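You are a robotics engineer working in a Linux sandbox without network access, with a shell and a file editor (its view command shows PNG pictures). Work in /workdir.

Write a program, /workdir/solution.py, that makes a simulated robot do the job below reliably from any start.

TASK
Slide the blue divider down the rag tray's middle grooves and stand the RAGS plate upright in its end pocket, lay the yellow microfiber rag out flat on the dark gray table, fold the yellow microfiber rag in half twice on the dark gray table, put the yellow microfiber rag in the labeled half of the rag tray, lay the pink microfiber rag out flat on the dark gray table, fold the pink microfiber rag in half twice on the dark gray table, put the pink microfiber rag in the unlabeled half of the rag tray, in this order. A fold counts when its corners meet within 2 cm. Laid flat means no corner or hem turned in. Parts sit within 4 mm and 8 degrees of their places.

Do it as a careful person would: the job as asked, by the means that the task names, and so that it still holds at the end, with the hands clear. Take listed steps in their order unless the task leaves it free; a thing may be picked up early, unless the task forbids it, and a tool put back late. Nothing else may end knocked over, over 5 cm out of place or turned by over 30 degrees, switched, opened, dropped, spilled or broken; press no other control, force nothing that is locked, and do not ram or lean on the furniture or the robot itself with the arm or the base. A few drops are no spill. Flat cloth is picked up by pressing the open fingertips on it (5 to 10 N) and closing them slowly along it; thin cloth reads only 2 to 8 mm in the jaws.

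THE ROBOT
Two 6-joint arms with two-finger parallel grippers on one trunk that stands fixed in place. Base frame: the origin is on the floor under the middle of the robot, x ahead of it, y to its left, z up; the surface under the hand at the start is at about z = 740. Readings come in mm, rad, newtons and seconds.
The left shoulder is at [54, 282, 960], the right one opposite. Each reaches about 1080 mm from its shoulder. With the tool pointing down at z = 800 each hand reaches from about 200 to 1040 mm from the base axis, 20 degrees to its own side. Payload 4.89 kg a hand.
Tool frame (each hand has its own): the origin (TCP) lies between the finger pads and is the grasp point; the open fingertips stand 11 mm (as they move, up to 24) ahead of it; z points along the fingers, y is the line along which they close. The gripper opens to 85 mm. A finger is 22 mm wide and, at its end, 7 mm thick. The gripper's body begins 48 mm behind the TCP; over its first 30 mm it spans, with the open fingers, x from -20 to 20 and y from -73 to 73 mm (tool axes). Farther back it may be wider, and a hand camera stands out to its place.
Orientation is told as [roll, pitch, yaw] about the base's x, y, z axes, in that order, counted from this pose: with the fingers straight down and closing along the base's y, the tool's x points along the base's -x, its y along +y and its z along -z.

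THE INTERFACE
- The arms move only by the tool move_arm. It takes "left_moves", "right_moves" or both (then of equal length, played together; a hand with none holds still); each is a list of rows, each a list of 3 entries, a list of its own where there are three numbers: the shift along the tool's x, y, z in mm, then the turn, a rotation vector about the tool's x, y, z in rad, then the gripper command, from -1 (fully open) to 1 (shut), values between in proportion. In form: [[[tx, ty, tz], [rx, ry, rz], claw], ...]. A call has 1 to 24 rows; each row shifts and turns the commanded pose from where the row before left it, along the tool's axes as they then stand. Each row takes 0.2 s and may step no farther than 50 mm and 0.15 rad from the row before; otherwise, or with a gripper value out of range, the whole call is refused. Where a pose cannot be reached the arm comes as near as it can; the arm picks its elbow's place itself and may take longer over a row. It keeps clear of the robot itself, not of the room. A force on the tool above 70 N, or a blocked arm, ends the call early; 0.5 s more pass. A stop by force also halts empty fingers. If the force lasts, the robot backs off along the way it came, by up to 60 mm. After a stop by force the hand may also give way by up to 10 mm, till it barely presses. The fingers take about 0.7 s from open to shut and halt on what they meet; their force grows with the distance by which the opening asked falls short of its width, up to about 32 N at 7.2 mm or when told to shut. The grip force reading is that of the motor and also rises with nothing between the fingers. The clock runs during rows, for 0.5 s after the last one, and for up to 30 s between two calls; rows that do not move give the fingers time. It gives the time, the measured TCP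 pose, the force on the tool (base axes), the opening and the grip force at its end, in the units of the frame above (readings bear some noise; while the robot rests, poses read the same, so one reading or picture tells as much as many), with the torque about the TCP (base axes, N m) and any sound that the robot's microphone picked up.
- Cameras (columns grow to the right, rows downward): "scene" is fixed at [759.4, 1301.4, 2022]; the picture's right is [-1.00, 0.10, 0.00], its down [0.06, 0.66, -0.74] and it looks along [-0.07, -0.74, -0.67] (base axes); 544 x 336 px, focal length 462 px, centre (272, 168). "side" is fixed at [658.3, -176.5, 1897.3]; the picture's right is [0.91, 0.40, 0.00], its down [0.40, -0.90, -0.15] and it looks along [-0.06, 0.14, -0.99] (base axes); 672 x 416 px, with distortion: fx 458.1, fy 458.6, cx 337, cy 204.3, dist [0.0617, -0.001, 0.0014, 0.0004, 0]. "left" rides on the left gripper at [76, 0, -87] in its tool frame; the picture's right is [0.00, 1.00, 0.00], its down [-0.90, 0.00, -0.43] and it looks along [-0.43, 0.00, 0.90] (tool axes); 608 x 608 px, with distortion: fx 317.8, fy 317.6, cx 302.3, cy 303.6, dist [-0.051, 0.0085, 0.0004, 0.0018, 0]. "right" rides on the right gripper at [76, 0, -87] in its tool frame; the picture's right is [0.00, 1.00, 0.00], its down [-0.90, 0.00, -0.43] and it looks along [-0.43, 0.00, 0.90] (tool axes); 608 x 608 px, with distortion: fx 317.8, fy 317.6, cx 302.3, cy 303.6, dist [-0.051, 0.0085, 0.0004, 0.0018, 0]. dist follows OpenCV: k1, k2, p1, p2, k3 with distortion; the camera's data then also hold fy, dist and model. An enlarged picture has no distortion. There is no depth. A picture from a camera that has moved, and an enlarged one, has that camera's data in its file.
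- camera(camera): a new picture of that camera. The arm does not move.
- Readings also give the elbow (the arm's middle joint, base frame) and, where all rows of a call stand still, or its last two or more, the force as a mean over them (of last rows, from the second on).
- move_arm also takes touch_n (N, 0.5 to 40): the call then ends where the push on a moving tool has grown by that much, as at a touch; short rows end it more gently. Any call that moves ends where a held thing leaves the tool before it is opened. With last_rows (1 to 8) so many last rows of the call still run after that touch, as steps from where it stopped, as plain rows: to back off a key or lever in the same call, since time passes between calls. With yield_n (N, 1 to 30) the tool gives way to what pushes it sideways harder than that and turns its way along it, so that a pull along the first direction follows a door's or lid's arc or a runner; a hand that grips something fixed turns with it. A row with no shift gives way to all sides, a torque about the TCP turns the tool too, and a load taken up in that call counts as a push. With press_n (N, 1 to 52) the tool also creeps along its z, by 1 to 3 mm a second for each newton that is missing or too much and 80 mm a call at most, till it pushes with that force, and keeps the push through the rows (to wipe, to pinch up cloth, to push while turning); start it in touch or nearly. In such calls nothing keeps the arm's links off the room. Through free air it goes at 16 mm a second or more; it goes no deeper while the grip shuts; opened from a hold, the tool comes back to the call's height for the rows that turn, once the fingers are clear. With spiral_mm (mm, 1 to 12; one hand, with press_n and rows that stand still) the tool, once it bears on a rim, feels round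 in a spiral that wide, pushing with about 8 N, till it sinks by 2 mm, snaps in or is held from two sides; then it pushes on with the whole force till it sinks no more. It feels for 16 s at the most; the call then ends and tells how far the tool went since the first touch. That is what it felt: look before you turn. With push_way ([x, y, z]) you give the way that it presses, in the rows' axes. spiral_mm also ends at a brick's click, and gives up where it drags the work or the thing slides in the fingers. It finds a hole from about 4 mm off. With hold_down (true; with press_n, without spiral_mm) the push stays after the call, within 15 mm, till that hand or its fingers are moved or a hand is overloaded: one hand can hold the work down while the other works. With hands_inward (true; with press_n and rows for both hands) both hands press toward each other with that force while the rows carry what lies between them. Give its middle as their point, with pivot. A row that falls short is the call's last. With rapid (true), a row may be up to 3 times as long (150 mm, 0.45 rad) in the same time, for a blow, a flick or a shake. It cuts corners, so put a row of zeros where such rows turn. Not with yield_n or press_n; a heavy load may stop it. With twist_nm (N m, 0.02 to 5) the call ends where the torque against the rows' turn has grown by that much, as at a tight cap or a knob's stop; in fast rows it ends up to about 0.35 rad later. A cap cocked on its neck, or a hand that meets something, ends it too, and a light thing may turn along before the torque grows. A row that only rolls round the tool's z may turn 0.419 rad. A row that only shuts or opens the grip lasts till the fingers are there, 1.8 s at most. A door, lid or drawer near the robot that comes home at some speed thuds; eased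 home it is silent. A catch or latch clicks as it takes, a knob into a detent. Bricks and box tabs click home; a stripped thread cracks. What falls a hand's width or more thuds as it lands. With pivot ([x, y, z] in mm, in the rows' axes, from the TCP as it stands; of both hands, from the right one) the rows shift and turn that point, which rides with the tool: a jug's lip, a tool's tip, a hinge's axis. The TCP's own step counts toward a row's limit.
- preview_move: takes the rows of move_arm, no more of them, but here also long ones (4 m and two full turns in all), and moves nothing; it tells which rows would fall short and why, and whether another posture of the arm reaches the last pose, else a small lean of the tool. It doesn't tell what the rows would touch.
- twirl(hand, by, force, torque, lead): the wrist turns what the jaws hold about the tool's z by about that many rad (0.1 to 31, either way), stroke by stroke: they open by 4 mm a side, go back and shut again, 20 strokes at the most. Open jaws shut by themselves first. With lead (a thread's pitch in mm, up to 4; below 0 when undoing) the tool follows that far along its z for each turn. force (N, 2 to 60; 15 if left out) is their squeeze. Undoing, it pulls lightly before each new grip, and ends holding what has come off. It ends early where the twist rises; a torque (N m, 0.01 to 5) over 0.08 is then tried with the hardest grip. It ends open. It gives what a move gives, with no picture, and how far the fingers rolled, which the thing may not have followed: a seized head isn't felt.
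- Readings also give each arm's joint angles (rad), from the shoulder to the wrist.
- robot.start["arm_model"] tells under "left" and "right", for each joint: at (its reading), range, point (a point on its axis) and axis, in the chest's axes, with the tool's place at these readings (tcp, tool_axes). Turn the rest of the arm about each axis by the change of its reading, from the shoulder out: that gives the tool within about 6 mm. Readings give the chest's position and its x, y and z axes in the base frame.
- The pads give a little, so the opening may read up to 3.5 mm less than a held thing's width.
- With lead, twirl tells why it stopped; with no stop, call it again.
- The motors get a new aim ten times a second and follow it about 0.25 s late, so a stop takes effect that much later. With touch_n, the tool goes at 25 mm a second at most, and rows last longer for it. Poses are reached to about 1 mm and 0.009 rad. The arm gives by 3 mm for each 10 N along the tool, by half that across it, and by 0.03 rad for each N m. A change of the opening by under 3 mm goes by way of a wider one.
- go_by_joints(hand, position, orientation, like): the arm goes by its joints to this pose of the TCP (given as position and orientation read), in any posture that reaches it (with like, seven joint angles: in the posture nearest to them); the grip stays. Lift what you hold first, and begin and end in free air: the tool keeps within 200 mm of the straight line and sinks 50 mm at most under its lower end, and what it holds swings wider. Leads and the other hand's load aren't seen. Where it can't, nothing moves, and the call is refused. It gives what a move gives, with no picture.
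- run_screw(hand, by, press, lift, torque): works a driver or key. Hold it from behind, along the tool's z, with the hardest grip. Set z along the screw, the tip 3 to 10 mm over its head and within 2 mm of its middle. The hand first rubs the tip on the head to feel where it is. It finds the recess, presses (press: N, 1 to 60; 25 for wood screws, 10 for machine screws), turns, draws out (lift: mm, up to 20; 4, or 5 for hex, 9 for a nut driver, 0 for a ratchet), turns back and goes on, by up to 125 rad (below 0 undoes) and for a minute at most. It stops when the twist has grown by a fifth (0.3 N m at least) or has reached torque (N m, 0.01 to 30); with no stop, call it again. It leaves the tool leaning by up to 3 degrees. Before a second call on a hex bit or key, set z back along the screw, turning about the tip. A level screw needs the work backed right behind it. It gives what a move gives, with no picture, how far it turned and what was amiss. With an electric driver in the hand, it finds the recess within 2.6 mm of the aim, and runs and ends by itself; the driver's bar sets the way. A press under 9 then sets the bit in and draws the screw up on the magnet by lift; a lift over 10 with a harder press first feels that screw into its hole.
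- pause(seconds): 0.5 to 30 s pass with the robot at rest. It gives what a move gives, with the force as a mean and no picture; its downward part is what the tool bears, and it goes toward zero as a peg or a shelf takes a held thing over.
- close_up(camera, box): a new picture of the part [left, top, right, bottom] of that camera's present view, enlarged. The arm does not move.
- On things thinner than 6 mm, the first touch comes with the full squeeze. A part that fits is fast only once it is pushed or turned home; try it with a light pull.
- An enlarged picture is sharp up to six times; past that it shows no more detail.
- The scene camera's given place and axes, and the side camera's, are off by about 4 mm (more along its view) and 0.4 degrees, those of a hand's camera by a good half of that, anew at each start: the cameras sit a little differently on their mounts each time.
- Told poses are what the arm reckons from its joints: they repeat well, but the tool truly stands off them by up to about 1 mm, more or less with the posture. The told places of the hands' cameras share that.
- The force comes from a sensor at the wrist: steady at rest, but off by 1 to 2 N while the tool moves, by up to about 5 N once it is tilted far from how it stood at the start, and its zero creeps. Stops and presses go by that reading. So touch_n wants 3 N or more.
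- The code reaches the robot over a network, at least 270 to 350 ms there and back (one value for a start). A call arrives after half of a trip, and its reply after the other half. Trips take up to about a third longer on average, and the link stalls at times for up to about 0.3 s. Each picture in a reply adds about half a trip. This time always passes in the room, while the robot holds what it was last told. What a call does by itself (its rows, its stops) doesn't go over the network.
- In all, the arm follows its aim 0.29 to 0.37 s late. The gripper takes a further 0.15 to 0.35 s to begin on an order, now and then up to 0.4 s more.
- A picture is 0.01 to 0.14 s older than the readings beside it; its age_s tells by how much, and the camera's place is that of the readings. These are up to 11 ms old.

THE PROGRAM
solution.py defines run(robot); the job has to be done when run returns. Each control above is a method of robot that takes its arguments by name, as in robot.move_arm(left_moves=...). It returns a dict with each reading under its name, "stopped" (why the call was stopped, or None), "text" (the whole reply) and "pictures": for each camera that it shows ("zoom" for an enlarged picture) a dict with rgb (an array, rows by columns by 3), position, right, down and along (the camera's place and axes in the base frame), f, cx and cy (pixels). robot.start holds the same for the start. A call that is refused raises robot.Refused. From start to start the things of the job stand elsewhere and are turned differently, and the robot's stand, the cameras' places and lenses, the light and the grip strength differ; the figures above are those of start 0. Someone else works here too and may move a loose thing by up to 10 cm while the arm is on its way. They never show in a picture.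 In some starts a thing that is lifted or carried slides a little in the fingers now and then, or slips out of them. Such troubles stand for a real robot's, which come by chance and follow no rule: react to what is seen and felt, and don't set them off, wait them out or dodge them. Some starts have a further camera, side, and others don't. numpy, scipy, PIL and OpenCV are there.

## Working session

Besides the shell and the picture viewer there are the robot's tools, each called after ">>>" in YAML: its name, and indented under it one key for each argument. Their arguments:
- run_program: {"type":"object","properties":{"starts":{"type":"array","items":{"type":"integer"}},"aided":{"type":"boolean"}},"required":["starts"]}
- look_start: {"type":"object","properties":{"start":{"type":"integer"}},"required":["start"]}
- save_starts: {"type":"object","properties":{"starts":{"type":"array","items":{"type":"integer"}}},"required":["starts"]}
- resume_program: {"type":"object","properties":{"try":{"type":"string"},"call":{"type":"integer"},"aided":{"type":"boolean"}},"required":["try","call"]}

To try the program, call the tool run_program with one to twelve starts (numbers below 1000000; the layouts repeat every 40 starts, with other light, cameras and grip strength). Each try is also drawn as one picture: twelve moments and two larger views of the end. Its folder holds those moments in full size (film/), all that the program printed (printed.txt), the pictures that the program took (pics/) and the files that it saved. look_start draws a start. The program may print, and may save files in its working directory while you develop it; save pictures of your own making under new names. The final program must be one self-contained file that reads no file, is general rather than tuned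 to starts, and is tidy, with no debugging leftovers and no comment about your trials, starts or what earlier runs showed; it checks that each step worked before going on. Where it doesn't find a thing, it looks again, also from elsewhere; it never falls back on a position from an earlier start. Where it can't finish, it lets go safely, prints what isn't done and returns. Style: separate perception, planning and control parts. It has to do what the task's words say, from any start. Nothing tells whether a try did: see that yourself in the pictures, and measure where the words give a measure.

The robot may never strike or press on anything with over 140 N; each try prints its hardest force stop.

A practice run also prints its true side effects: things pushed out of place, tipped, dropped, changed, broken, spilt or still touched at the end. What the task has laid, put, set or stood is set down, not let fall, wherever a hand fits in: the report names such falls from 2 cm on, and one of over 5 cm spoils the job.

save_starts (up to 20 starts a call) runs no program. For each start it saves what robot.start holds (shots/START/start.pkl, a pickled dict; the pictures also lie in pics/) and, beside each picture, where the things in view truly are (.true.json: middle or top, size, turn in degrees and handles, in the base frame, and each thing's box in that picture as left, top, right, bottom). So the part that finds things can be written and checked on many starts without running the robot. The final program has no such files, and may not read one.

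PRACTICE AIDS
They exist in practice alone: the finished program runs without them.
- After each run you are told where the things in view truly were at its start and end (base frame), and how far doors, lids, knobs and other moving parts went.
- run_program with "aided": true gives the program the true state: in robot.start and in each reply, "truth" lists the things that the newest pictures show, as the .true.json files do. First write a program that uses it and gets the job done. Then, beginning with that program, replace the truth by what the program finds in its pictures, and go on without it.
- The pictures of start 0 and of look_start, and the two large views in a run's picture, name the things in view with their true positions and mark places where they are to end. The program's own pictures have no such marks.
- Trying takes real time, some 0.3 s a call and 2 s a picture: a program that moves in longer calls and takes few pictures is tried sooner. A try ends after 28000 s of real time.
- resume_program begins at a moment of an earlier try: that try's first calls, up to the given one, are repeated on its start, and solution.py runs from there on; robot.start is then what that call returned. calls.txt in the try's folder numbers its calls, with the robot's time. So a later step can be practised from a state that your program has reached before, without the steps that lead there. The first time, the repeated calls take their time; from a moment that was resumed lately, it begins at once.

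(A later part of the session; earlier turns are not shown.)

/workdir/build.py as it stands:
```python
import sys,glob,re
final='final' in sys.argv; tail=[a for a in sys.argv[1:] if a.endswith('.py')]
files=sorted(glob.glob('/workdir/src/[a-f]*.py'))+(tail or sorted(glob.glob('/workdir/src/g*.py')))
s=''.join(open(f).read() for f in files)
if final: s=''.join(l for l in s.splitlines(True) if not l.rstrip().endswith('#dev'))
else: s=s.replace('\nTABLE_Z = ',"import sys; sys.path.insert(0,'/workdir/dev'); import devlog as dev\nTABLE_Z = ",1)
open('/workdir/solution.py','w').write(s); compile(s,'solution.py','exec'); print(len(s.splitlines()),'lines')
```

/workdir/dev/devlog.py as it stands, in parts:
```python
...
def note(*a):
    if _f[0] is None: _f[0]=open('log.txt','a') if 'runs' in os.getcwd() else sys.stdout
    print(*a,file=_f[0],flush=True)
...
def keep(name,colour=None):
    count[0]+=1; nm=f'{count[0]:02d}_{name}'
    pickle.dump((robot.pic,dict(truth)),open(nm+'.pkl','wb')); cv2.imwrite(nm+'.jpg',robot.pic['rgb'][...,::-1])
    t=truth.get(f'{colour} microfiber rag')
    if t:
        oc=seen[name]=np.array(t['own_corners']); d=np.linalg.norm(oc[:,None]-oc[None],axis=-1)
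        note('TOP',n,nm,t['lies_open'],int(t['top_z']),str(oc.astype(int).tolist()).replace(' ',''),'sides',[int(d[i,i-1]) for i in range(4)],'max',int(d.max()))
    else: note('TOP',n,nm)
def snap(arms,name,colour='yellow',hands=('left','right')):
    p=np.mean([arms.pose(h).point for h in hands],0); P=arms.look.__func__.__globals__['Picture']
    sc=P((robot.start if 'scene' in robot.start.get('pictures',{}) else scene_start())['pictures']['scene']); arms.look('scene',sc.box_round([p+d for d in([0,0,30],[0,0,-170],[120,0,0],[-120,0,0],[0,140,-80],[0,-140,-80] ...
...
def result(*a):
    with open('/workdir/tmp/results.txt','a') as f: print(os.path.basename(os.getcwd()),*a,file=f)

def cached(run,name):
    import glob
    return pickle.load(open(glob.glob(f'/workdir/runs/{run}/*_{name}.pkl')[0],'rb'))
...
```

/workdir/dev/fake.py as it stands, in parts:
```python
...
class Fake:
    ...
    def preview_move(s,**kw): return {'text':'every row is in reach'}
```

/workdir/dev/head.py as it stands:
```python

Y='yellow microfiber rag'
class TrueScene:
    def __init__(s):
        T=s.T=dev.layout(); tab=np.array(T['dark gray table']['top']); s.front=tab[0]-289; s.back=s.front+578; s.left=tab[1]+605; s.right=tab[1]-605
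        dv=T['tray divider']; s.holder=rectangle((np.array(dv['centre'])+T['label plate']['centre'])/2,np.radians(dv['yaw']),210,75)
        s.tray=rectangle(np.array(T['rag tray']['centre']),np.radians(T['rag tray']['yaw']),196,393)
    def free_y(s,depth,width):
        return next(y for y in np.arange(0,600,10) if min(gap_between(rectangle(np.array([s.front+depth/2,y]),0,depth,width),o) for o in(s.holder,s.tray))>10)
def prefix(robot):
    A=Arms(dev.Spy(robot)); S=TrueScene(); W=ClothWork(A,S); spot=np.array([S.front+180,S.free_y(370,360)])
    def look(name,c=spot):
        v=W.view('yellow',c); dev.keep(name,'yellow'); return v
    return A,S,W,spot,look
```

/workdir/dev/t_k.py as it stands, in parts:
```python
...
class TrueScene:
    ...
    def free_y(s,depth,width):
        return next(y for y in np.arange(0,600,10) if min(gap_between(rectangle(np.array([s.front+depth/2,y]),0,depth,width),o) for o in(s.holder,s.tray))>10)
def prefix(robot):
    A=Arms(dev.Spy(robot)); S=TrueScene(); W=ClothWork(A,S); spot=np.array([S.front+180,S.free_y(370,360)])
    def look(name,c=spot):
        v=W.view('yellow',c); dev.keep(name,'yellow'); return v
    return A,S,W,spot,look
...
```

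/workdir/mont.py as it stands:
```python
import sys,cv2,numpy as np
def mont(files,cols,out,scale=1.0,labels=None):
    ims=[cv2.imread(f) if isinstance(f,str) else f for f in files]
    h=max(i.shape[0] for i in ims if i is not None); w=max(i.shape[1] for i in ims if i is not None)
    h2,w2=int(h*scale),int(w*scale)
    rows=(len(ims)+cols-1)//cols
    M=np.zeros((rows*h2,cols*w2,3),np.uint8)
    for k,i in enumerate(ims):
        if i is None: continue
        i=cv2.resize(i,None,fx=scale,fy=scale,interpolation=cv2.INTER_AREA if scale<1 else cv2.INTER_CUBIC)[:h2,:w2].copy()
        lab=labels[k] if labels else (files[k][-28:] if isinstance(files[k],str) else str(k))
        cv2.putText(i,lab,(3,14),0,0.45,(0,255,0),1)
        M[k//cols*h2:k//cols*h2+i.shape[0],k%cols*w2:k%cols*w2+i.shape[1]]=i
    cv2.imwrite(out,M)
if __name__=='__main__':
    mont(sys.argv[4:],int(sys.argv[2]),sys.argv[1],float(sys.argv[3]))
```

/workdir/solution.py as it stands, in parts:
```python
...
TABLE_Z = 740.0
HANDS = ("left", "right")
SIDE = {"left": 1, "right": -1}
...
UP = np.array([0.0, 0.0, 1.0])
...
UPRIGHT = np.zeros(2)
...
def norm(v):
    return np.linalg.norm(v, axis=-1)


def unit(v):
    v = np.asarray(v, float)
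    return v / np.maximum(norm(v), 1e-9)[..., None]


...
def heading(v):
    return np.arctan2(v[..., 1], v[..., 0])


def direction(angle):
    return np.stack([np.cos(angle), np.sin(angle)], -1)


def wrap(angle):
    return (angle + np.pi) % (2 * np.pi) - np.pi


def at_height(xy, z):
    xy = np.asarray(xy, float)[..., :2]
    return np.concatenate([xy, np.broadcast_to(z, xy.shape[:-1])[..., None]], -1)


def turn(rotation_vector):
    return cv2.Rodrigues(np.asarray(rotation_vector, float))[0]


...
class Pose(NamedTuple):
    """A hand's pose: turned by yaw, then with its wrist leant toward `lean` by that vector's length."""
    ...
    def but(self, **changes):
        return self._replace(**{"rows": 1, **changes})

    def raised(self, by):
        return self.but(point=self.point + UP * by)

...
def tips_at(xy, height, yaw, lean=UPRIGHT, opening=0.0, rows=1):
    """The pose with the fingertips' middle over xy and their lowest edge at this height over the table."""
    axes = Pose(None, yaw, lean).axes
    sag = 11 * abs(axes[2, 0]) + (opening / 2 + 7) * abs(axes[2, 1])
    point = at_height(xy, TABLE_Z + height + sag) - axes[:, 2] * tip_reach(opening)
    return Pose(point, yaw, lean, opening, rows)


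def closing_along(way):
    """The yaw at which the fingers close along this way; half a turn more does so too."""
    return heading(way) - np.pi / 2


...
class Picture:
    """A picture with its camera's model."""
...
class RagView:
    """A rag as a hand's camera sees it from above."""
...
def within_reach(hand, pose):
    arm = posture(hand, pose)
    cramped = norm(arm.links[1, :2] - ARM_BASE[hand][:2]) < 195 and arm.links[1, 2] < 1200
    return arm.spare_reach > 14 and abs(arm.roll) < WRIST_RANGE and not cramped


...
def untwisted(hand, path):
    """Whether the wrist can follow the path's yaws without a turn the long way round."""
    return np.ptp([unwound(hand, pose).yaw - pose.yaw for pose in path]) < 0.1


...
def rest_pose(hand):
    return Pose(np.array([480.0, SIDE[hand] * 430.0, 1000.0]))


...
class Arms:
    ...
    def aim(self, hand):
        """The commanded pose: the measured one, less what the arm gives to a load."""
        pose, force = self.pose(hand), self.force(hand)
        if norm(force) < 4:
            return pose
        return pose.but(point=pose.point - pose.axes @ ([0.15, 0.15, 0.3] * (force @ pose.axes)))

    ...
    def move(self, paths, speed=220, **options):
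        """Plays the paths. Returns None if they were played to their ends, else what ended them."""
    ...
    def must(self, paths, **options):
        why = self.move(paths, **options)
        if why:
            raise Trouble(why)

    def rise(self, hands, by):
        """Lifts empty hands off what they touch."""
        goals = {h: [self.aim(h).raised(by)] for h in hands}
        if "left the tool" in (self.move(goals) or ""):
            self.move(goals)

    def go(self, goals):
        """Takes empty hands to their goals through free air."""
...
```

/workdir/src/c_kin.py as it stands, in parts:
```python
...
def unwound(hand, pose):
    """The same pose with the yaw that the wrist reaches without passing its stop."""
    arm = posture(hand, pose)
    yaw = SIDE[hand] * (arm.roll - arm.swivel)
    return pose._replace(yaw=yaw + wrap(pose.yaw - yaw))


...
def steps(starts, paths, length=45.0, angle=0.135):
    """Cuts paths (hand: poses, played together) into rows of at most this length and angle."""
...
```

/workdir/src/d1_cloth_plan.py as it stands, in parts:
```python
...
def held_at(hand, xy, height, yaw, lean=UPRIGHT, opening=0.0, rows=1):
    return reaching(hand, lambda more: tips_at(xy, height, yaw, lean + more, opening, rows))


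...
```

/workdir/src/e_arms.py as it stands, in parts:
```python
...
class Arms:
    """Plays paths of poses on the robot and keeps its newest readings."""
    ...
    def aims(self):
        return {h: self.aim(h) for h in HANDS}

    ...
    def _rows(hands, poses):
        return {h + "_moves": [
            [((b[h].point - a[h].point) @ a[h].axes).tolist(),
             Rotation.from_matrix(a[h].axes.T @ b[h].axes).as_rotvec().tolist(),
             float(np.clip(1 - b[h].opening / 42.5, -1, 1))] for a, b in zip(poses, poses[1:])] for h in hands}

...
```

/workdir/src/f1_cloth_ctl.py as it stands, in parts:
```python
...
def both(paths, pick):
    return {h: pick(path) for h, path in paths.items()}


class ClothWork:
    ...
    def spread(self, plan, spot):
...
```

>>> resume_program:
  try: "017_start5"
  call: 69
  aided: true

```text
start 5: the program ran to its end; ended at 207 s after 12 calls; force stops 0; side effects: none; picture: runs/022_start5/film.png
truly, at the start (base frame, mm): rag tray middle [577.0, -434.0, 765.0], turned -10.0 degrees; tray divider middle [821.0, -219.0, 775.0], turned -91.0 degrees; label plate middle [777.0, -218.0, 775.0], turned -91.0 degrees; yellow microfiber rag middle [505.0, 171.0, 756.0], its own corners [[546.0, 241.0, 741.0], [463.0, 176.0, 763.0], [439.0, 50.0, 743.0], [585.0, 208.0, 742.0]], 29% lying open; dark gray table top [700.0, -155.0, 740.0], turned -90.0 degrees; labeled half of the rag tray top [562.0, -524.0, 743.0], turned -10.0 degrees; pink microfiber rag middle [788.0, 116.0, 763.0], its own corners [[846.0, 201.0, 741.0], [790.0, 142.0, 741.0], [868.0, 11.0, 754.0], [722.0, 134.0, 741.0]], 30% lying open; unlabeled half of the rag tray top [594.0, -335.0, 743.0], turned -10.0 degrees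; divider holder middle [799.0, -219.0, 754.0], turned -91.0 degrees
truly, at the end (base frame, mm): rag tray middle [577.0, -434.0, 765.0], turned -10.0 degrees; tray divider middle [821.0, -219.0, 775.0], turned -91.0 degrees; label plate middle [777.0, -218.0, 775.0], turned -91.0 degrees; yellow microfiber rag middle [565.0, -526.0, 754.0], its own corners [[487.0, -569.0, 747.0], [516.0, -559.0, 745.0], [493.0, -555.0, 745.0], [497.0, -553.0, 751.0]], 25% lying open; dark gray table top [700.0, -155.0, 740.0], turned -90.0 degrees; labeled half of the rag tray top [562.0, -524.0, 743.0], turned -10.0 degrees; pink microfiber rag middle [877.0, 333.0, 761.0], its own corners [[919.0, 422.0, 759.0], [920.0, 317.0, 741.0], [928.0, 231.0, 742.0], [825.0, 343.0, 741.0]], 21% lying open; unlabeled half of the rag tray top [594.0, -335.0, 743.0], turned -10.0 degrees
```

>>> resume_program:
  try: "017_start5"
  call: 69
  aided: true

```text
start 5: the program ran to its end; ended at 205 s after 12 calls; force stops 0; side effects: none; picture: runs/023_start5/film.png
truly, at the start (base frame, mm): rag tray middle [577.0, -434.0, 765.0], turned -10.0 degrees; tray divider middle [821.0, -219.0, 775.0], turned -91.0 degrees; label plate middle [777.0, -218.0, 775.0], turned -91.0 degrees; yellow microfiber rag middle [505.0, 171.0, 756.0], its own corners [[546.0, 241.0, 741.0], [463.0, 176.0, 763.0], [439.0, 50.0, 743.0], [585.0, 208.0, 742.0]], 29% lying open; dark gray table top [700.0, -155.0, 740.0], turned -90.0 degrees; labeled half of the rag tray top [562.0, -524.0, 743.0], turned -10.0 degrees; pink microfiber rag middle [788.0, 116.0, 763.0], its own corners [[846.0, 201.0, 741.0], [790.0, 142.0, 741.0], [868.0, 11.0, 754.0], [722.0, 134.0,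 741.0]], 30% lying open; unlabeled half of the rag tray top [594.0, -335.0, 743.0], turned -10.0 degrees; divider holder middle [799.0, -219.0, 754.0], turned -91.0 degrees
truly, at the end (base frame, mm): rag tray middle [577.0, -434.0, 765.0], turned -10.0 degrees; tray divider middle [821.0, -219.0, 775.0], turned -91.0 degrees; label plate middle [777.0, -218.0, 775.0], turned -91.0 degrees; yellow microfiber rag middle [549.0, -519.0, 756.0], its own corners [[479.0, -582.0, 745.0], [484.0, -537.0, 745.0], [475.0, -567.0, 745.0], [475.0, -557.0, 750.0]], 23% lying open; dark gray table top [700.0, -155.0, 740.0], turned -90.0 degrees; labeled half of the rag tray top [562.0, -524.0, 743.0], turned -10.0 degrees; pink microfiber rag middle [877.0, 333.0, 761.0], its own corners [[919.0, 422.0, 759.0], [920.0, 317.0, 741.0], [928.0, 231.0, 742.0], [825.0, 343.0, 741.0]], 21% lying open; unlabeled half of the rag tray top [594.0, -335.0, 743.0], turned -10.0 degrees
```

```bash
cd /workdir; tail -2 tmp/results.txt; grep pinch: runs/02[23]_start5/log.txt; python3 -c "
import cv2,glob
from mont import mont
fs=[f for r in range(22,24) for f in sorted(glob.glob(f'runs/0{r}_start5/0*.jpg'))]
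mont([cv2.resize(cv2.imread(f),(400,400)) for f in fs],3,'v/a.png',1.0,[f[5:] for f in fs])"
```

```text
022_start5 0 pinch [[0,-2,3],[8,-6,-2],[-4,6,-4],[-4,3,3]] hang [[2,-1,2],[6,-7,-2],[-6,5,-4],[-2,3,4]] end [[-11,-10,0],[18,0,-2],[-5,4,-2],[-1,6,4]] 30
023_start5 1 pinch [[6,-7,6],[7,3,-2],[-9,4,-2],[-4,0,-2]] hang [[-8,-11,14],[4,19,-12],[6,-4,-4],[-2,-4,2]] end [[1,-21,-1],[6,24,-1],[-3,-6,-1],[-3,4,4]] 45
runs/022_start5/log.txt:[180.3 #2] pinch:635 n=10 l [478, 430, 1000] F[-0.1, -0.6, 0.2] w85.1 r [464, -49, 831] F[0.0, -0.3, 1.0] w68.0
runs/022_start5/log.txt:[181.8 #3] pinch:636 n=2 r [464, -49, 767] F[0.2, 0.3, 1.6] w68.0
runs/022_start5/log.txt:[186.7 #4] pinch:638 n=20 press_n r [484, -31, 766] F[-2.1, -2.8, 10.2] w6.5
runs/023_start5/log.txt:[179.9 #2] pinch:635 n=7 l [479, 430, 1000] F[-0.2, -0.6, 0.3] w85.1 r [562, -3, 832] F[-0.4, -0.9, 0.4] w66.3
runs/023_start5/log.txt:[181.3 #3] pinch:636 n=2 r [563, -2, 768] F[0.5, -0.1, 0.3] w66.3
runs/023_start5/log.txt:[186.3 #4] pinch:638 n=20 press_n r [537, -1, 766] F[5.7, -0.9, 10.1] w7.2
```

View /workdir/v/a.png

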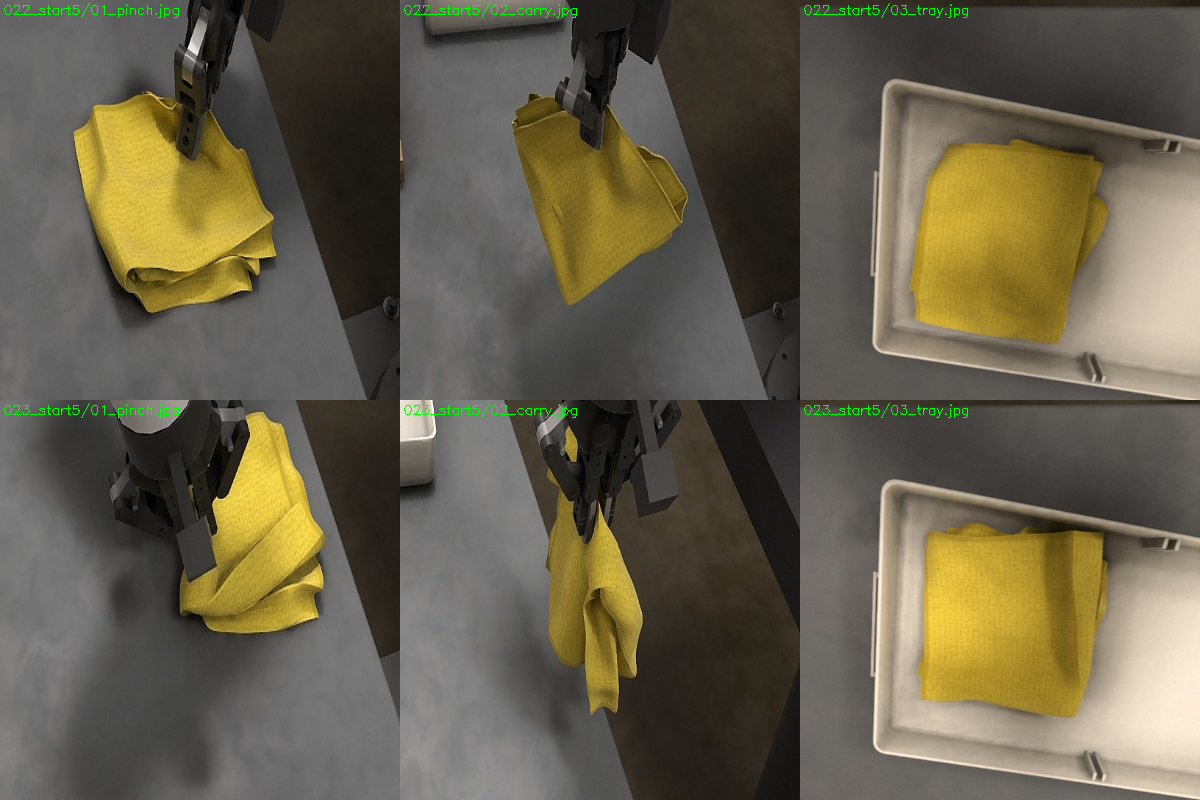

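```bash
cd /workdir && cat >> src/d1_cloth_plan.py <<'EOF'


def tips_pose(xy, height, yaw, lean, opening=0.0, rows=1):
    """The pose with the middle between the fingertips over xy, at this height over the table."""
    pose = Pose(np.zeros(3), yaw, lean, opening, rows)
    return pose._replace(point=at_height(xy, TABLE_Z + height) - pose.tips)


def clamp_path(edge, inward, yaw, lean, overhang, thick):
    """One finger comes up under cloth that juts out over the table's edge; the other comes down on it."""
    def pose(out, height, opening, rows=1):
        return tips_pose(edge + inward * (opening / 2 * np.cos(lean) - out), height + opening / 2 * np.sin(lean),
                         yaw, -inward * lean, opening, rows)

    out = 6 + (overhang - 6) * (1 - np.sin(lean))
    meet = (overhang - 6) * np.cos(lean)
    return [pose(out + 55, 90, 80), pose(out + 55, -meet - 16, 80), pose(out, -meet - 16, 80),
            pose(out, -meet, 72, 2), pose(6, 1, 45, 4), pose(6, 1, thick, 5), pose(6, 1, 0, 2)]


def slide_path(start, goal, swing, offset, yaw, opening):
    """Fingertips that press on cloth at this offset from its middle, and shift and turn it."""
    return [tips_at(start + (goal - start) * share + turn(UP * swing * share)[:2, :2] @ offset, 8,
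                    yaw + swing * share, UPRIGHT, opening) for share in np.linspace(0, 1, 9)]
EOF
cat >> src/f1_cloth_ctl.py <<'EOF'

    def slide(self, paths):
        arms = self.arms
        arms.go(both(paths, lambda p: p[0].raised(60)))
        arms.must(both(paths, lambda p: p[:1]))
        arms.must(both(paths, lambda p: [p[0].but(rows=3)]), press_n=5)
        sunk = {h: arms.aim(h).point[2] - paths[h][0].point[2] for h in paths}
        arms.move({h: [pose.raised(sunk[h]) for pose in path[1:]] for h, path in paths.items()}, speed=70, press_n=5)
        arms.rise(paths, 60)
EOF
cat dev/head.py > dev/t_k.py; cat >> dev/t_k.py <<'EOF'
def fold2(A,S,W,look,v,y=110):
    q=v.frame(); m=q.mean(0); line=unit(q[2]+q[3]-q[0]-q[1]); goal=np.array([S.front+147-34,y]); sw=wrap(0-heading(line))
    W.slide({h:slide_path(m,goal,sw,line*SIDE[h]*85,heading(-line*SIDE[h]),80) for h in HANDS})
    v=look('turned',goal); q=v.frame(); near=(q[0]+q[3])/2; far=(q[1]+q[2])/2; u=unit(far-near); over=(S.front-near[0])/u[0]; E=near+u*over; L=norm(far-near)
    dev.note('strip',q,over,L)
    h='left'; lam=.9; yaw=closing_along(u); P=clamp_path(E,u,yaw,lam,over,6); dev.note('reach',[within_reach(h,p) for p in P])
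    A.go({h:P[0],'right':rest_pose('right')}); A.must({h:P[1:3]},speed=150); A.must({h:P[3:]},speed=100); dev.snap(A,'clamp',hands=[h])
    bite=over-6; a=E-u*6; b=far-u*bite; R=norm(b-a)/2; c=(a+b)/2
    arc=[tips_pose(c-u*R*np.cos(t),4+t/np.pi*14+.72*R*np.sin(t),yaw,u*np.interp(t,[0,np.pi/2,np.pi],[-lam,0,.7])) for t in np.linspace(0,np.pi,9)[1:]]
    A.must({h:arc[:4]},speed=110); dev.snap(A,'apex',hands=[h]); A.must({h:arc[4:]},speed=110); dev.snap(A,'hover',hands=[h])
    f=lambda k,z,o,r=1:tips_pose(b+u*k,z,yaw,u*.7,o,r)
    A.move({h:[f(0,14,0),f(0,19,16,3),f(0,19,16),f(bite+15,22,16,4),f(bite+25,70,16)]},speed=100)
    return look('fold2',c+u*50)
def carry(A,S,W,look,v,k):
    q=v.frame(); m=q.mean(0); d=unit(q[k]-m); reach=norm(q[k]-m); goal=np.array([S.front+reach-42,40]); sw=wrap(np.pi-heading(d)); h='right'
    A.go({'left':rest_pose('left')})
    for fl in(0,np.pi):
        P=slide_path(m,goal,sw,d*0,closing_along(d)+fl,80)
        if untwisted(h,P) and all(within_reach(h,p) for p in P): break
    W.slide({h:P}); v=look('atedge',goal); o=v.outline; tip=o[np.argmin(o[:,0])]; q=v.frame(); m=q.mean(0); k=np.argmin(q[:,0]); u=unit(m-q[k]); over=(S.front-q[k][0])/u[0]; E=q[k]+u*over
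    c=np.array(S.T['labeled half of the rag tray']['top'][:2]); ty=np.radians(S.T['rag tray']['yaw'])
    g=max([direction(ty+np.pi/4+i*np.pi/2) for i in range(4)],key=lambda g:g@unit([-1,0])); rot=wrap(heading(g)-heading(-u))
    lam=.9
    for fl in(0,np.pi):
        yaw=closing_along(u)+fl; P=clamp_path(E,u,yaw,lam,over,10); T=[P[0],held_at(h,c,100,yaw+rot)]
        if untwisted(h,T) and all(within_reach(h,p) for p in P+T): break
    dev.note('corner',over,u,yaw)
    A.go({h:P[0],'left':rest_pose('left')}); A.must({h:P[1:3]},speed=150); A.must({h:P[3:]},speed=100); dev.snap(A,'clamp2',hands=[h])
    bite=over-6; L=208-bite
    A.must({h:[tips_pose(E+u*L*.8*(1-np.cos(t)),4+L*np.sin(t),yaw,-u*lam*(1-t/1.57)) for t in(.4,.8,1.2,1.57)]+[tips_pose(E+u*L*.8,L+85,yaw,UPRIGHT)]},speed=110)
    dev.snap(A,'carry',hands=[h]); yaw+=rot; e=c+g*(104-bite); f=lambda k,z,ln=0,o=0,r=1:tips_pose(e-g*k,z+3,yaw,g*ln,o,r)
    A.move({h:[f(L-10,L+85),f(L-10,L+12)]},speed=160)
    A.move({h:[f(L-35,L-5),f(.55*L,.72*L,.2),f(.22*L,.38*L,.35),f(0,16,.4)]},speed=90); dev.snap(A,'laid',hands=[h])
    A.move({h:[f(0,18,.4,20,3),f(0,18,.4,20),f(14,34,.3,20,3),f(22,60,.1,20),f(22,110,0,20)]},speed=100)
    A.go({h:held_at(h,c+[5,0],250,0.,opening=85)}); A.look(h,[150,50,450,350]); dev.keep('tray','yellow')
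def run(robot):
    A,S,W,spot,look=prefix(robot)
    y=S.free_y(230,340); c=np.array([S.front+130,y]); pic,tr=dev.cached(f'011_start{dev.n}','fold1')
    try:
        v=fold2(A,S,W,look,RagView(Picture(pic),'yellow',c)); carry(A,S,W,look,v,2)
    except Trouble as e: dev.note('TROUBLE',e)
    dev.result(*[f'{k} {dev.rel(c)} {dev.spread(c)};' for k,c in dev.seen.items() if k in('hover','fold2','atedge','carry','laid','tray')])
EOF
python3 build.py dev/t_k.py; cat > tmp/fk.py <<'EOF'
import sys,runpy,pickle,glob; sys.path.insert(0,'/workdir/dev'); import fake,devlog as dev, numpy as np
dev.n=5; g=runpy.run_path('/workdir/solution.py'); L=g['run'].__globals__
dev.keep=lambda *a:None; dev.snap=lambda *a,**k:None; dev.result=print
frames=iter([[[377,36],[671,36],[671,184],[377,184]],[[524,36],[671,36],[671,184],[524,184]],[[369,40],[473,-64],[577,40],[473,144]]])
class V:
    def __init__(s): s.q=np.array(next(frames),float); s.outline=s.q
    def frame(s): return s.q
L['ClothWork'].view=lambda s,c,m:V()
L['Arms'].look=lambda *a:None
g['run'](fake.Fake(5,None))
EOF
cd tmp && python3 fk.py | cut -c1-150
```

```text
758 lines
[2.2 #1] slide:697 n=7 l [516, 89, 821] F[0.0, 0.0, 0.0] w80.0 r [518, -81, 821] F[0.0, 0.0, 0.0] w80.0 
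[3.5 #2] slide:698 n=2 l [516, 89, 761] F[0.0, 0.0, 0.0] w80.0 r [518, -81, 761] F[0.0, 0.0, 0.0] w80.0 
[5.0 #3] slide:699 n=3 press_n l [516, 89, 761] F[0.0, 0.0, 0.0] w80.0 r [518, -81, 761] F[0.0, 0.0, 0.0] w80.0 
[9.6 #4] slide:701 n=19 press_n l [609, 110, 761] F[0.0, 0.0, 0.0] w80.0 r [439, 110, 761] F[0.0, 0.0, 0.0] w80.0 
[10.9 #5] slide:702 n=2 l [609, 110, 821] F[0.0, 0.0, 0.0] w80.0 r [439, 110, 821] F[0.0, 0.0, 0.0] w80.0 
strip [[377.  36.]
 [671.  36.]
 [671. 184.]
 [377. 184.]] 34.0 294.0
reach [True, True, True, True, True, True, True]
[13.5 #6] fold2:723 n=9 l [359, 110, 869] F[0.0, 0.0, 0.0] w80.0 r [480, -430, 1000] F[0.0, 0.0, 0.0] w85.0 
[15.8 #7] fold2:723 n=7 l [414, 110, 746] F[0.0, 0.0, 0.0] w80.0 
[19.2 #8] fold2:723 n=13 l [386, 110, 756] F[0.0, 0.0, 0.0] w3 
[22.3 #9] fold2:726 n=11 l [524, 110, 861] F[0.0, 0.0, 0.0] w3 
[25.1 #10] fold2:726 n=10 l [659, 110, 777] F[0.0, 0.0, 0.0] w3 
[28.4 #11] fold2:728 n=12 l [712, 110, 829] F[0.0, 0.0, 0.0] w16.0 
[30.8 #12] carry:732 n=8 l [480, 430, 1000] F[0.0, 0.0, 0.0] w85.0 r [480, -430, 1000] F[0.0, 0.0, 0.0] w85.0 
[33.5 #13] slide:697 n=9 l [480, 430, 1000] F[0.0, 0.0, 0.0] w85.0 r [598, 110, 821] F[0.0, 0.0, 0.0] w80.0 
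[34.7 #14] slide:698 n=2 r [598, 110, 761] F[0.0, 0.0, 0.0] w80.0 
[36.2 #15] slide:699 n=3 press_n r [598, 110, 761] F[0.0, 0.0, 0.0] w80.0 
[41.8 #16] slide:701 n=24 press_n r [473, 40, 761] F[0.0, 0.0, 0.0] w80.0 
[43.1 #17] slide:702 n=2 r [473, 40, 821] F[0.0, 0.0, 0.0] w80.0 
corner 42.0 [1. 0.] -1.5707963267948966
[46.3 #18] carry:744 n=12 l [480, 430, 1000] F[0.0, 0.0, 0.0] w85.0 r [357, 40, 869] F[0.0, 0.0, 0.0] w80.0 
[48.6 #19] carry:744 n=7 r [412, 40, 741] F[0.0, 0.0, 0.0] w80.0 
[52.0 #20] carry:744 n=13 r [386, 40, 756] F[0.0, 0.0, 0.0] w3 
[56.5 #21] carry:746 n=18 r [549, 40, 1021] F[0.0, 0.0, 0.0] w3 
[61.3 #22] carry:748 n=20 r [639, -470, 951] F[0.0, 0.0, 0.0] w3 
[65.2 #23] carry:749 n=15 r [499, -568, 781] F[0.0, 0.0, 0.0] w3 
[68.4 #24] carry:750 n=12 r [524, -550, 877] F[0.0, 0.0, 0.0] w20.0 
[70.2 #25] carry:751 n=5 l [480, 430, 1000] F[0.0, 0.0, 0.0] w85.0 r [567, -524, 1001] F[0.0, 0.0, 0.0] w85.0 
```

>>> resume_program:
  try: "011_start5"
  call: 60
  aided: true

```text
start 5: the program ran to its end; ended at 164 s after 9 calls; force stops 0; side effects: none; picture: runs/024_start5/film.png
truly, at the start (base frame, mm): rag tray middle [577.0, -434.0, 765.0], turned -10.0 degrees; tray divider middle [821.0, -219.0, 775.0], turned -91.0 degrees; label plate middle [777.0, -218.0, 775.0], turned -91.0 degrees; yellow microfiber rag middle [505.0, 171.0, 756.0], its own corners [[546.0, 241.0, 741.0], [463.0, 176.0, 763.0], [439.0, 50.0, 743.0], [585.0, 208.0, 742.0]], 29% lying open; dark gray table top [700.0, -155.0, 740.0], turned -90.0 degrees; labeled half of the rag tray top [562.0, -524.0, 743.0], turned -10.0 degrees; pink microfiber rag middle [788.0, 116.0, 763.0], its own corners [[846.0, 201.0, 741.0], [790.0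, 142.0, 741.0], [868.0, 11.0, 754.0], [722.0, 134.0, 741.0]], 30% lying open; unlabeled half of the rag tray top [594.0, -335.0, 743.0], turned -10.0 degrees; divider holder middle [799.0, -219.0, 754.0], turned -91.0 degrees
truly, at the end (base frame, mm): rag tray middle [577.0, -434.0, 765.0], turned -10.0 degrees; tray divider middle [821.0, -219.0, 775.0], turned -91.0 degrees; label plate middle [777.0, -218.0, 775.0], turned -91.0 degrees; yellow microfiber rag middle [528.0, 99.0, 743.0], its own corners [[667.0, 182.0, 741.0], [384.0, 144.0, 730.0], [376.0, 140.0, 725.0], [657.0, 170.0, 741.0]], 46% lying open; dark gray table top [700.0, -155.0, 740.0], turned -90.0 degrees; labeled half of the rag tray top [562.0, -524.0, 743.0], turned -10.0 degrees; pink microfiber rag middle [877.0, 333.0, 761.0], its own corners [[919.0, 422.0, 759.0], [920.0, 317.0, 741.0], [928.0, 231.0, 742.0], [825.0, 343.0, 741.0]], 21% lying open; unlabeled half of the rag tray top [594.0, -335.0, 743.0], turned -10.0 degrees
```

```bash
cd /workdir; tail -1 tmp/results.txt; R=$(ls -d runs/0*_start5 | tail -1); cut -c1-170 $R/log.txt; python3 -c "
import cv2,glob
from mont import mont
fs=sorted(glob.glob('$R/[01]*.jpg'))
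mont([cv2.resize(cv2.imread(f),(380,380)) for f in fs],5,'v/a.png',1.0,[f[5:] for f in fs])"
```

```text
024_start5
[145.3 #1] slide:697 n=7 l [516, 90, 821] F[0.0, 0.0, 0.4] w80.4 r [517, -81, 821] F[-0.1, -0.5, 0.6] w81.1
[146.7 #2] slide:698 n=2 l [515, 88, 761] F[0.6, -0.1, 0.4] w80.4 r [517, -81, 761] F[-1.0, -0.6, 0.9] w81.1
[148.3 #3] slide:699 n=3 press_n l [515, 90, 756] F[0.0, -0.1, 1.1] w80.4 r [518, -81, 758] F[-0.1, 0.0, 0.2] w81.1
[153.1 #4] slide:701 n=19 press_n l [611, 117, 755] F[-0.1, 0.6, 2.6] w80.4 r [443, 93, 756] F[0.1, 0.0, 1.9] w80.4 the right wrist leant on something, up to 67 N stopped
[154.5 #5] slide:702 n=2 l [610, 117, 785] F[-0.4, 0.1, 0.6] w80.4 r [442, 94, 785] F[-1.3, 0.1, 1.6] w80.0 stopped in row 2 (left hand): the arm was blocked (arm near th
[157.8 #6] view:653 n=12 l [530, 110, 1039] F[0.0, 0.2, -0.3] w84.4 r [474, -240, 1020] F[-0.5, 0.1, 0.1] w84.0
TOP 5 01_turned 0.46 759 [[667,182,741],[384,144,730],[376,140,725],[657,170,741]] sides [15, 285, 10, 283] max 294
strip [[387.9  14.9]
 [675.7  58.4]
 [669.8 190.5]
 [375.  143.7]] 29.882990533397095 294.7499
reach [True, True, True, True, True, True, True]
[161.9 #8] fold2:723 n=8 l [360, 76, 869] F[-1.0, -1.7, -0.4] w80.4 r [480, -431, 1000] F[-0.6, -1.1, 0.5] w84.0
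[164.0 #9] fold2:723 n=7 l [361, 76, 757] F[-0.9, -1.9, 0.1] w80.4 left hand out of reach, approached as far as the arm can: row 5 (row 5: the arm would meet the robot's 
TROUBLE left hand out of reach, approached as far as the arm can: row 5 (row 5: the arm would meet the robot's body; short by 9.0 mm and 0.0 rad)
```

View /workdir/v/a.png

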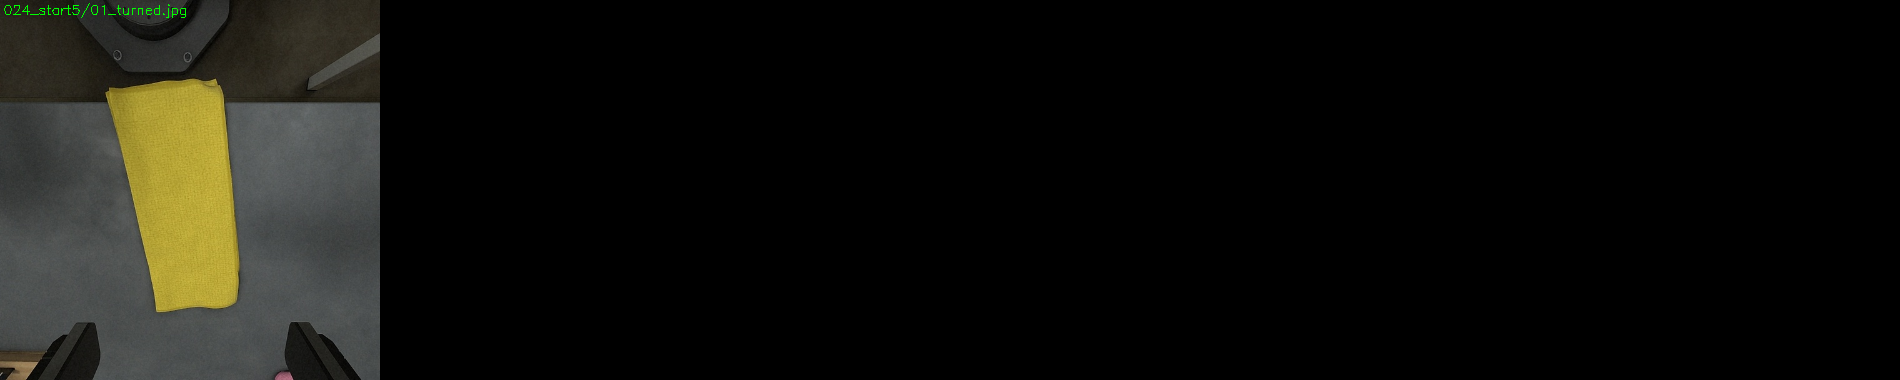

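```bash
cd /workdir && cat dev/head.py > dev/t_pr.py; cat >> dev/t_pr.py <<'EOF'
def run(robot):
    import pickle
    A=Arms(dev.Spy(robot)); rng=np.random.default_rng(dev.n); out=[]; h='right' if dev.n%2 else 'left'
    o='left' if h=='right' else 'right'
    A.go({o:rest_pose(o),h:Pose(np.array([520.,0,900]))})
    for k in range(110):
        lam=rng.uniform(.3,1.55); az=rng.uniform(-.3,1.3); u=direction(-SIDE[h]*az); xy=np.array([rng.uniform(310,440),rng.uniform(-200,200)]); z=rng.uniform(-25,25)
        yaw=closing_along(u)+np.pi*rng.integers(2); p=tips_pose(xy,z,yaw,-u*lam,70); p=unwound(h,p)
        st=A.aims(); mid=p.but(point=p.point+[180,0,60]); poses=[st,*steps(st,{h:[mid,p]},600,1.2)]
        t=A.robot.preview_move(**A._rows([h],poses))['text']; out.append((h,tuple(p),lam,az,xy,len(poses)-1,t))
    pickle.dump(out,open('probe.pkl','wb'))
EOF
python3 build.py dev/t_pr.py; python3 -c "
import cv2
from mont import mont
mont(['shots/%d/pics/000_scene.png'%k for k in (0,3,7,9)],2,'v/a.png',1.5)"
```

```text
727 lines
```

>>> run_program:
  starts: [0,1,2,3]
  aided: true

```text
start 0: the program ran to its end; ended at 45 s after 111 calls; force stops 0; side effects: none; picture: runs/025_start0/film.png
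truly, at the start (base frame, mm): rag tray middle [617.0, -273.0, 765.0], turned -9.0 degrees; tray divider middle [838.0, 7.0, 775.0], turned -99.0 degrees; label plate middle [794.0, 13.0, 775.0], turned -99.0 degrees; yellow microfiber rag middle [556.0, 321.0, 761.0], its own corners [[596.0, 382.0, 741.0], [510.0, 313.0, 748.0], [464.0, 215.0, 741.0], [642.0, 342.0, 744.0]], 31% lying open; dark gray table top [700.0, -5.0, 740.0], turned -90.0 degrees; labeled half of the rag tray top [602.0, -363.0, 743.0], turned -9.0 degrees; pink microfiber rag middle [807.0, 263.0, 764.0], its own corners [[825.0, 380.0, 741.0], [810.0, 277.0, 741.0], [911.0, 203.0, 761.0], [759.0, 257.0, 741.0]], 27% lying open; unlabeled half of the rag tray top [634.0, -174.0, 743.0], turned -9.0 degrees; divider holder middle [816.0, 10.0, 754.0], turned -99.0 degrees
truly, at the end (base frame, mm): rag tray middle [617.0, -273.0, 765.0], turned -9.0 degrees; tray divider middle [838.0, 7.0, 775.0], turned -99.0 degrees; label plate middle [794.0, 13.0, 775.0], turned -99.0 degrees; yellow microfiber rag middle [556.0, 321.0, 761.0], its own corners [[596.0, 382.0, 741.0], [510.0, 313.0, 748.0], [464.0, 215.0, 741.0], [642.0, 342.0, 744.0]], 31% lying open; dark gray table top [700.0, -5.0, 740.0], turned -90.0 degrees; labeled half of the rag tray top [602.0, -363.0, 743.0], turned -9.0 degrees; pink microfiber rag middle [807.0, 263.0, 764.0], its own corners [[825.0, 380.0, 741.0], [810.0, 277.0, 741.0], [911.0, 203.0, 761.0], [759.0, 257.0, 741.0]], 27% lying open; unlabeled half of the rag tray top [634.0, -174.0, 743.0], turned -9.0 degrees; divider holder middle [816.0, 10.0, 754.0], turned -99.0 degrees

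start 1: the program ran to its end; ended at 37 s after 111 calls; force stops 0; side effects: none; picture: runs/025_start1/film.png
truly, at the start (base frame, mm): rag tray middle [753.0, -412.0, 765.0], turned -83.0 degrees; tray divider middle [877.0, -129.0, 775.0], turned -71.0 degrees; label plate middle [836.0, -143.0, 775.0], turned -71.0 degrees; yellow microfiber rag middle [533.0, 157.0, 759.0], its own corners [[533.0, 233.0, 741.0], [498.0, 135.0, 743.0], [546.0, 9.0, 741.0], [589.0, 225.0, 743.0]], 30% lying open; dark gray table top [700.0, -105.0, 740.0], turned -90.0 degrees; labeled half of the rag tray top [662.0, -423.0, 743.0], turned -83.0 degrees; pink microfiber rag middle [757.0, 266.0, 761.0], its own corners [[822.0, 342.0, 741.0], [768.0, 272.0, 741.0], [840.0, 173.0, 741.0], [665.0, 192.0, 745.0]], 26% lying open; unlabeled half of the rag tray top [853.0, -400.0, 743.0], turned -83.0 degrees
truly, at the end (base frame, mm): rag tray middle [753.0, -412.0, 765.0], turned -83.0 degrees; tray divider middle [877.0, -129.0, 775.0], turned -71.0 degrees; label plate middle [836.0, -143.0, 775.0], turned -71.0 degrees; yellow microfiber rag middle [533.0, 157.0, 759.0], its own corners [[533.0, 233.0, 741.0], [498.0, 135.0, 743.0], [546.0, 9.0, 741.0], [589.0, 225.0, 743.0]], 30% lying open; dark gray table top [700.0, -105.0, 740.0], turned -90.0 degrees; labeled half of the rag tray top [662.0, -423.0, 743.0], turned -83.0 degrees; pink microfiber rag middle [757.0, 266.0, 761.0], its own corners [[822.0, 342.0, 741.0], [768.0, 272.0, 741.0], [840.0, 173.0, 741.0], [665.0, 192.0, 745.0]], 26% lying open; unlabeled half of the rag tray top [853.0, -400.0, 743.0], turned -83.0 degrees; divider holder middle [857.0, -136.0, 754.0], turned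 -71.0 degrees

start 2: the program ran to its end; ended at 39 s after 111 calls; force stops 0; side effects: none; picture: runs/025_start2/film.png
truly, at the start (base frame, mm): rag tray middle [715.0, -385.0, 765.0], turned -33.0 degrees; tray divider middle [869.0, -21.0, 775.0], turned -83.0 degrees; label plate middle [825.0, -26.0, 775.0], turned -83.0 degrees; yellow microfiber rag middle [539.0, 327.0, 760.0], its own corners [[536.0, 416.0, 741.0], [493.0, 324.0, 741.0], [516.0, 176.0, 741.0], [589.0, 387.0, 742.0]], 30% lying open; dark gray table top [700.0, -5.0, 740.0], turned -90.0 degrees; labeled half of the rag tray top [665.0, -462.0, 743.0], turned -33.0 degrees; pink microfiber rag middle [835.0, 343.0, 762.0], its own corners [[784.0, 451.0, 741.0], [821.0, 342.0, 741.0], [956.0, 310.0, 745.0], [775.0, 317.0, 741.0]], 24% lying open; unlabeled half of the rag tray top [769.0, -300.0, 743.0], turned -33.0 degrees
truly, at the end (base frame, mm): rag tray middle [715.0, -385.0, 765.0], turned -33.0 degrees; tray divider middle [869.0, -21.0, 775.0], turned -83.0 degrees; label plate middle [825.0, -26.0, 775.0], turned -83.0 degrees; yellow microfiber rag middle [539.0, 327.0, 760.0], its own corners [[536.0, 416.0, 741.0], [493.0, 324.0, 741.0], [516.0, 176.0, 741.0], [589.0, 387.0, 742.0]], 30% lying open; dark gray table top [700.0, -5.0, 740.0], turned -90.0 degrees; labeled half of the rag tray top [665.0, -462.0, 743.0], turned -33.0 degrees; pink microfiber rag middle [835.0, 343.0, 762.0], its own corners [[784.0, 451.0, 741.0], [821.0, 342.0, 741.0], [956.0, 310.0, 745.0], [775.0, 317.0, 741.0]], 24% lying open; unlabeled half of the rag tray top [769.0, -300.0, 743.0], turned -33.0 degrees; divider holder middle [847.0, -24.0,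 754.0], turned -83.0 degrees

start 3: the program ran to its end; ended at 36 s after 111 calls; force stops 0; side effects: none; picture: runs/025_start3/film.png
truly, at the start (base frame, mm): rag tray middle [766.0, -413.0, 765.0], turned 83.0 degrees; tray divider middle [908.0, -7.0, 775.0], turned -86.0 degrees; label plate middle [864.0, -10.0, 775.0], turned -86.0 degrees; yellow microfiber rag middle [617.0, 240.0, 758.0], its own corners [[654.0, 318.0, 741.0], [562.0, 261.0, 741.0], [574.0, 95.0, 741.0], [688.0, 288.0, 741.0]], 31% lying open; dark gray table top [800.0, -55.0, 740.0], turned -90.0 degrees; labeled half of the rag tray top [856.0, -424.0, 743.0], turned 83.0 degrees; pink microfiber rag middle [847.0, 234.0, 764.0], its own corners [[825.0, 339.0, 741.0], [861.0, 236.0, 741.0], [950.0, 196.0, 741.0], [761.0, 220.0, 741.0]], 23% lying open; unlabeled half of the rag tray top [666.0, -400.0, 743.0], turned 83.0 degrees; divider holder middle [886.0, -8.0, 754.0], turned -86.0 degrees
truly, at the end (base frame, mm): rag tray middle [766.0, -413.0, 765.0], turned 83.0 degrees; tray divider middle [908.0, -7.0, 775.0], turned -86.0 degrees; label plate middle [864.0, -10.0, 775.0], turned -86.0 degrees; yellow microfiber rag middle [617.0, 240.0, 758.0], its own corners [[654.0, 318.0, 741.0], [562.0, 261.0, 741.0], [574.0, 95.0, 741.0], [688.0, 288.0, 741.0]], 31% lying open; dark gray table top [800.0, -55.0, 740.0], turned -90.0 degrees; labeled half of the rag tray top [856.0, -424.0, 743.0], turned 83.0 degrees; pink microfiber rag middle [847.0, 234.0, 764.0], its own corners [[825.0, 339.0, 741.0], [861.0, 236.0, 741.0], [950.0, 196.0, 741.0], [761.0, 220.0, 741.0]], 23% lying open; unlabeled half of the rag tray top [666.0, -400.0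, 743.0], turned 83.0 degrees; divider holder middle [886.0, -8.0, 754.0], turned -86.0 degrees
```

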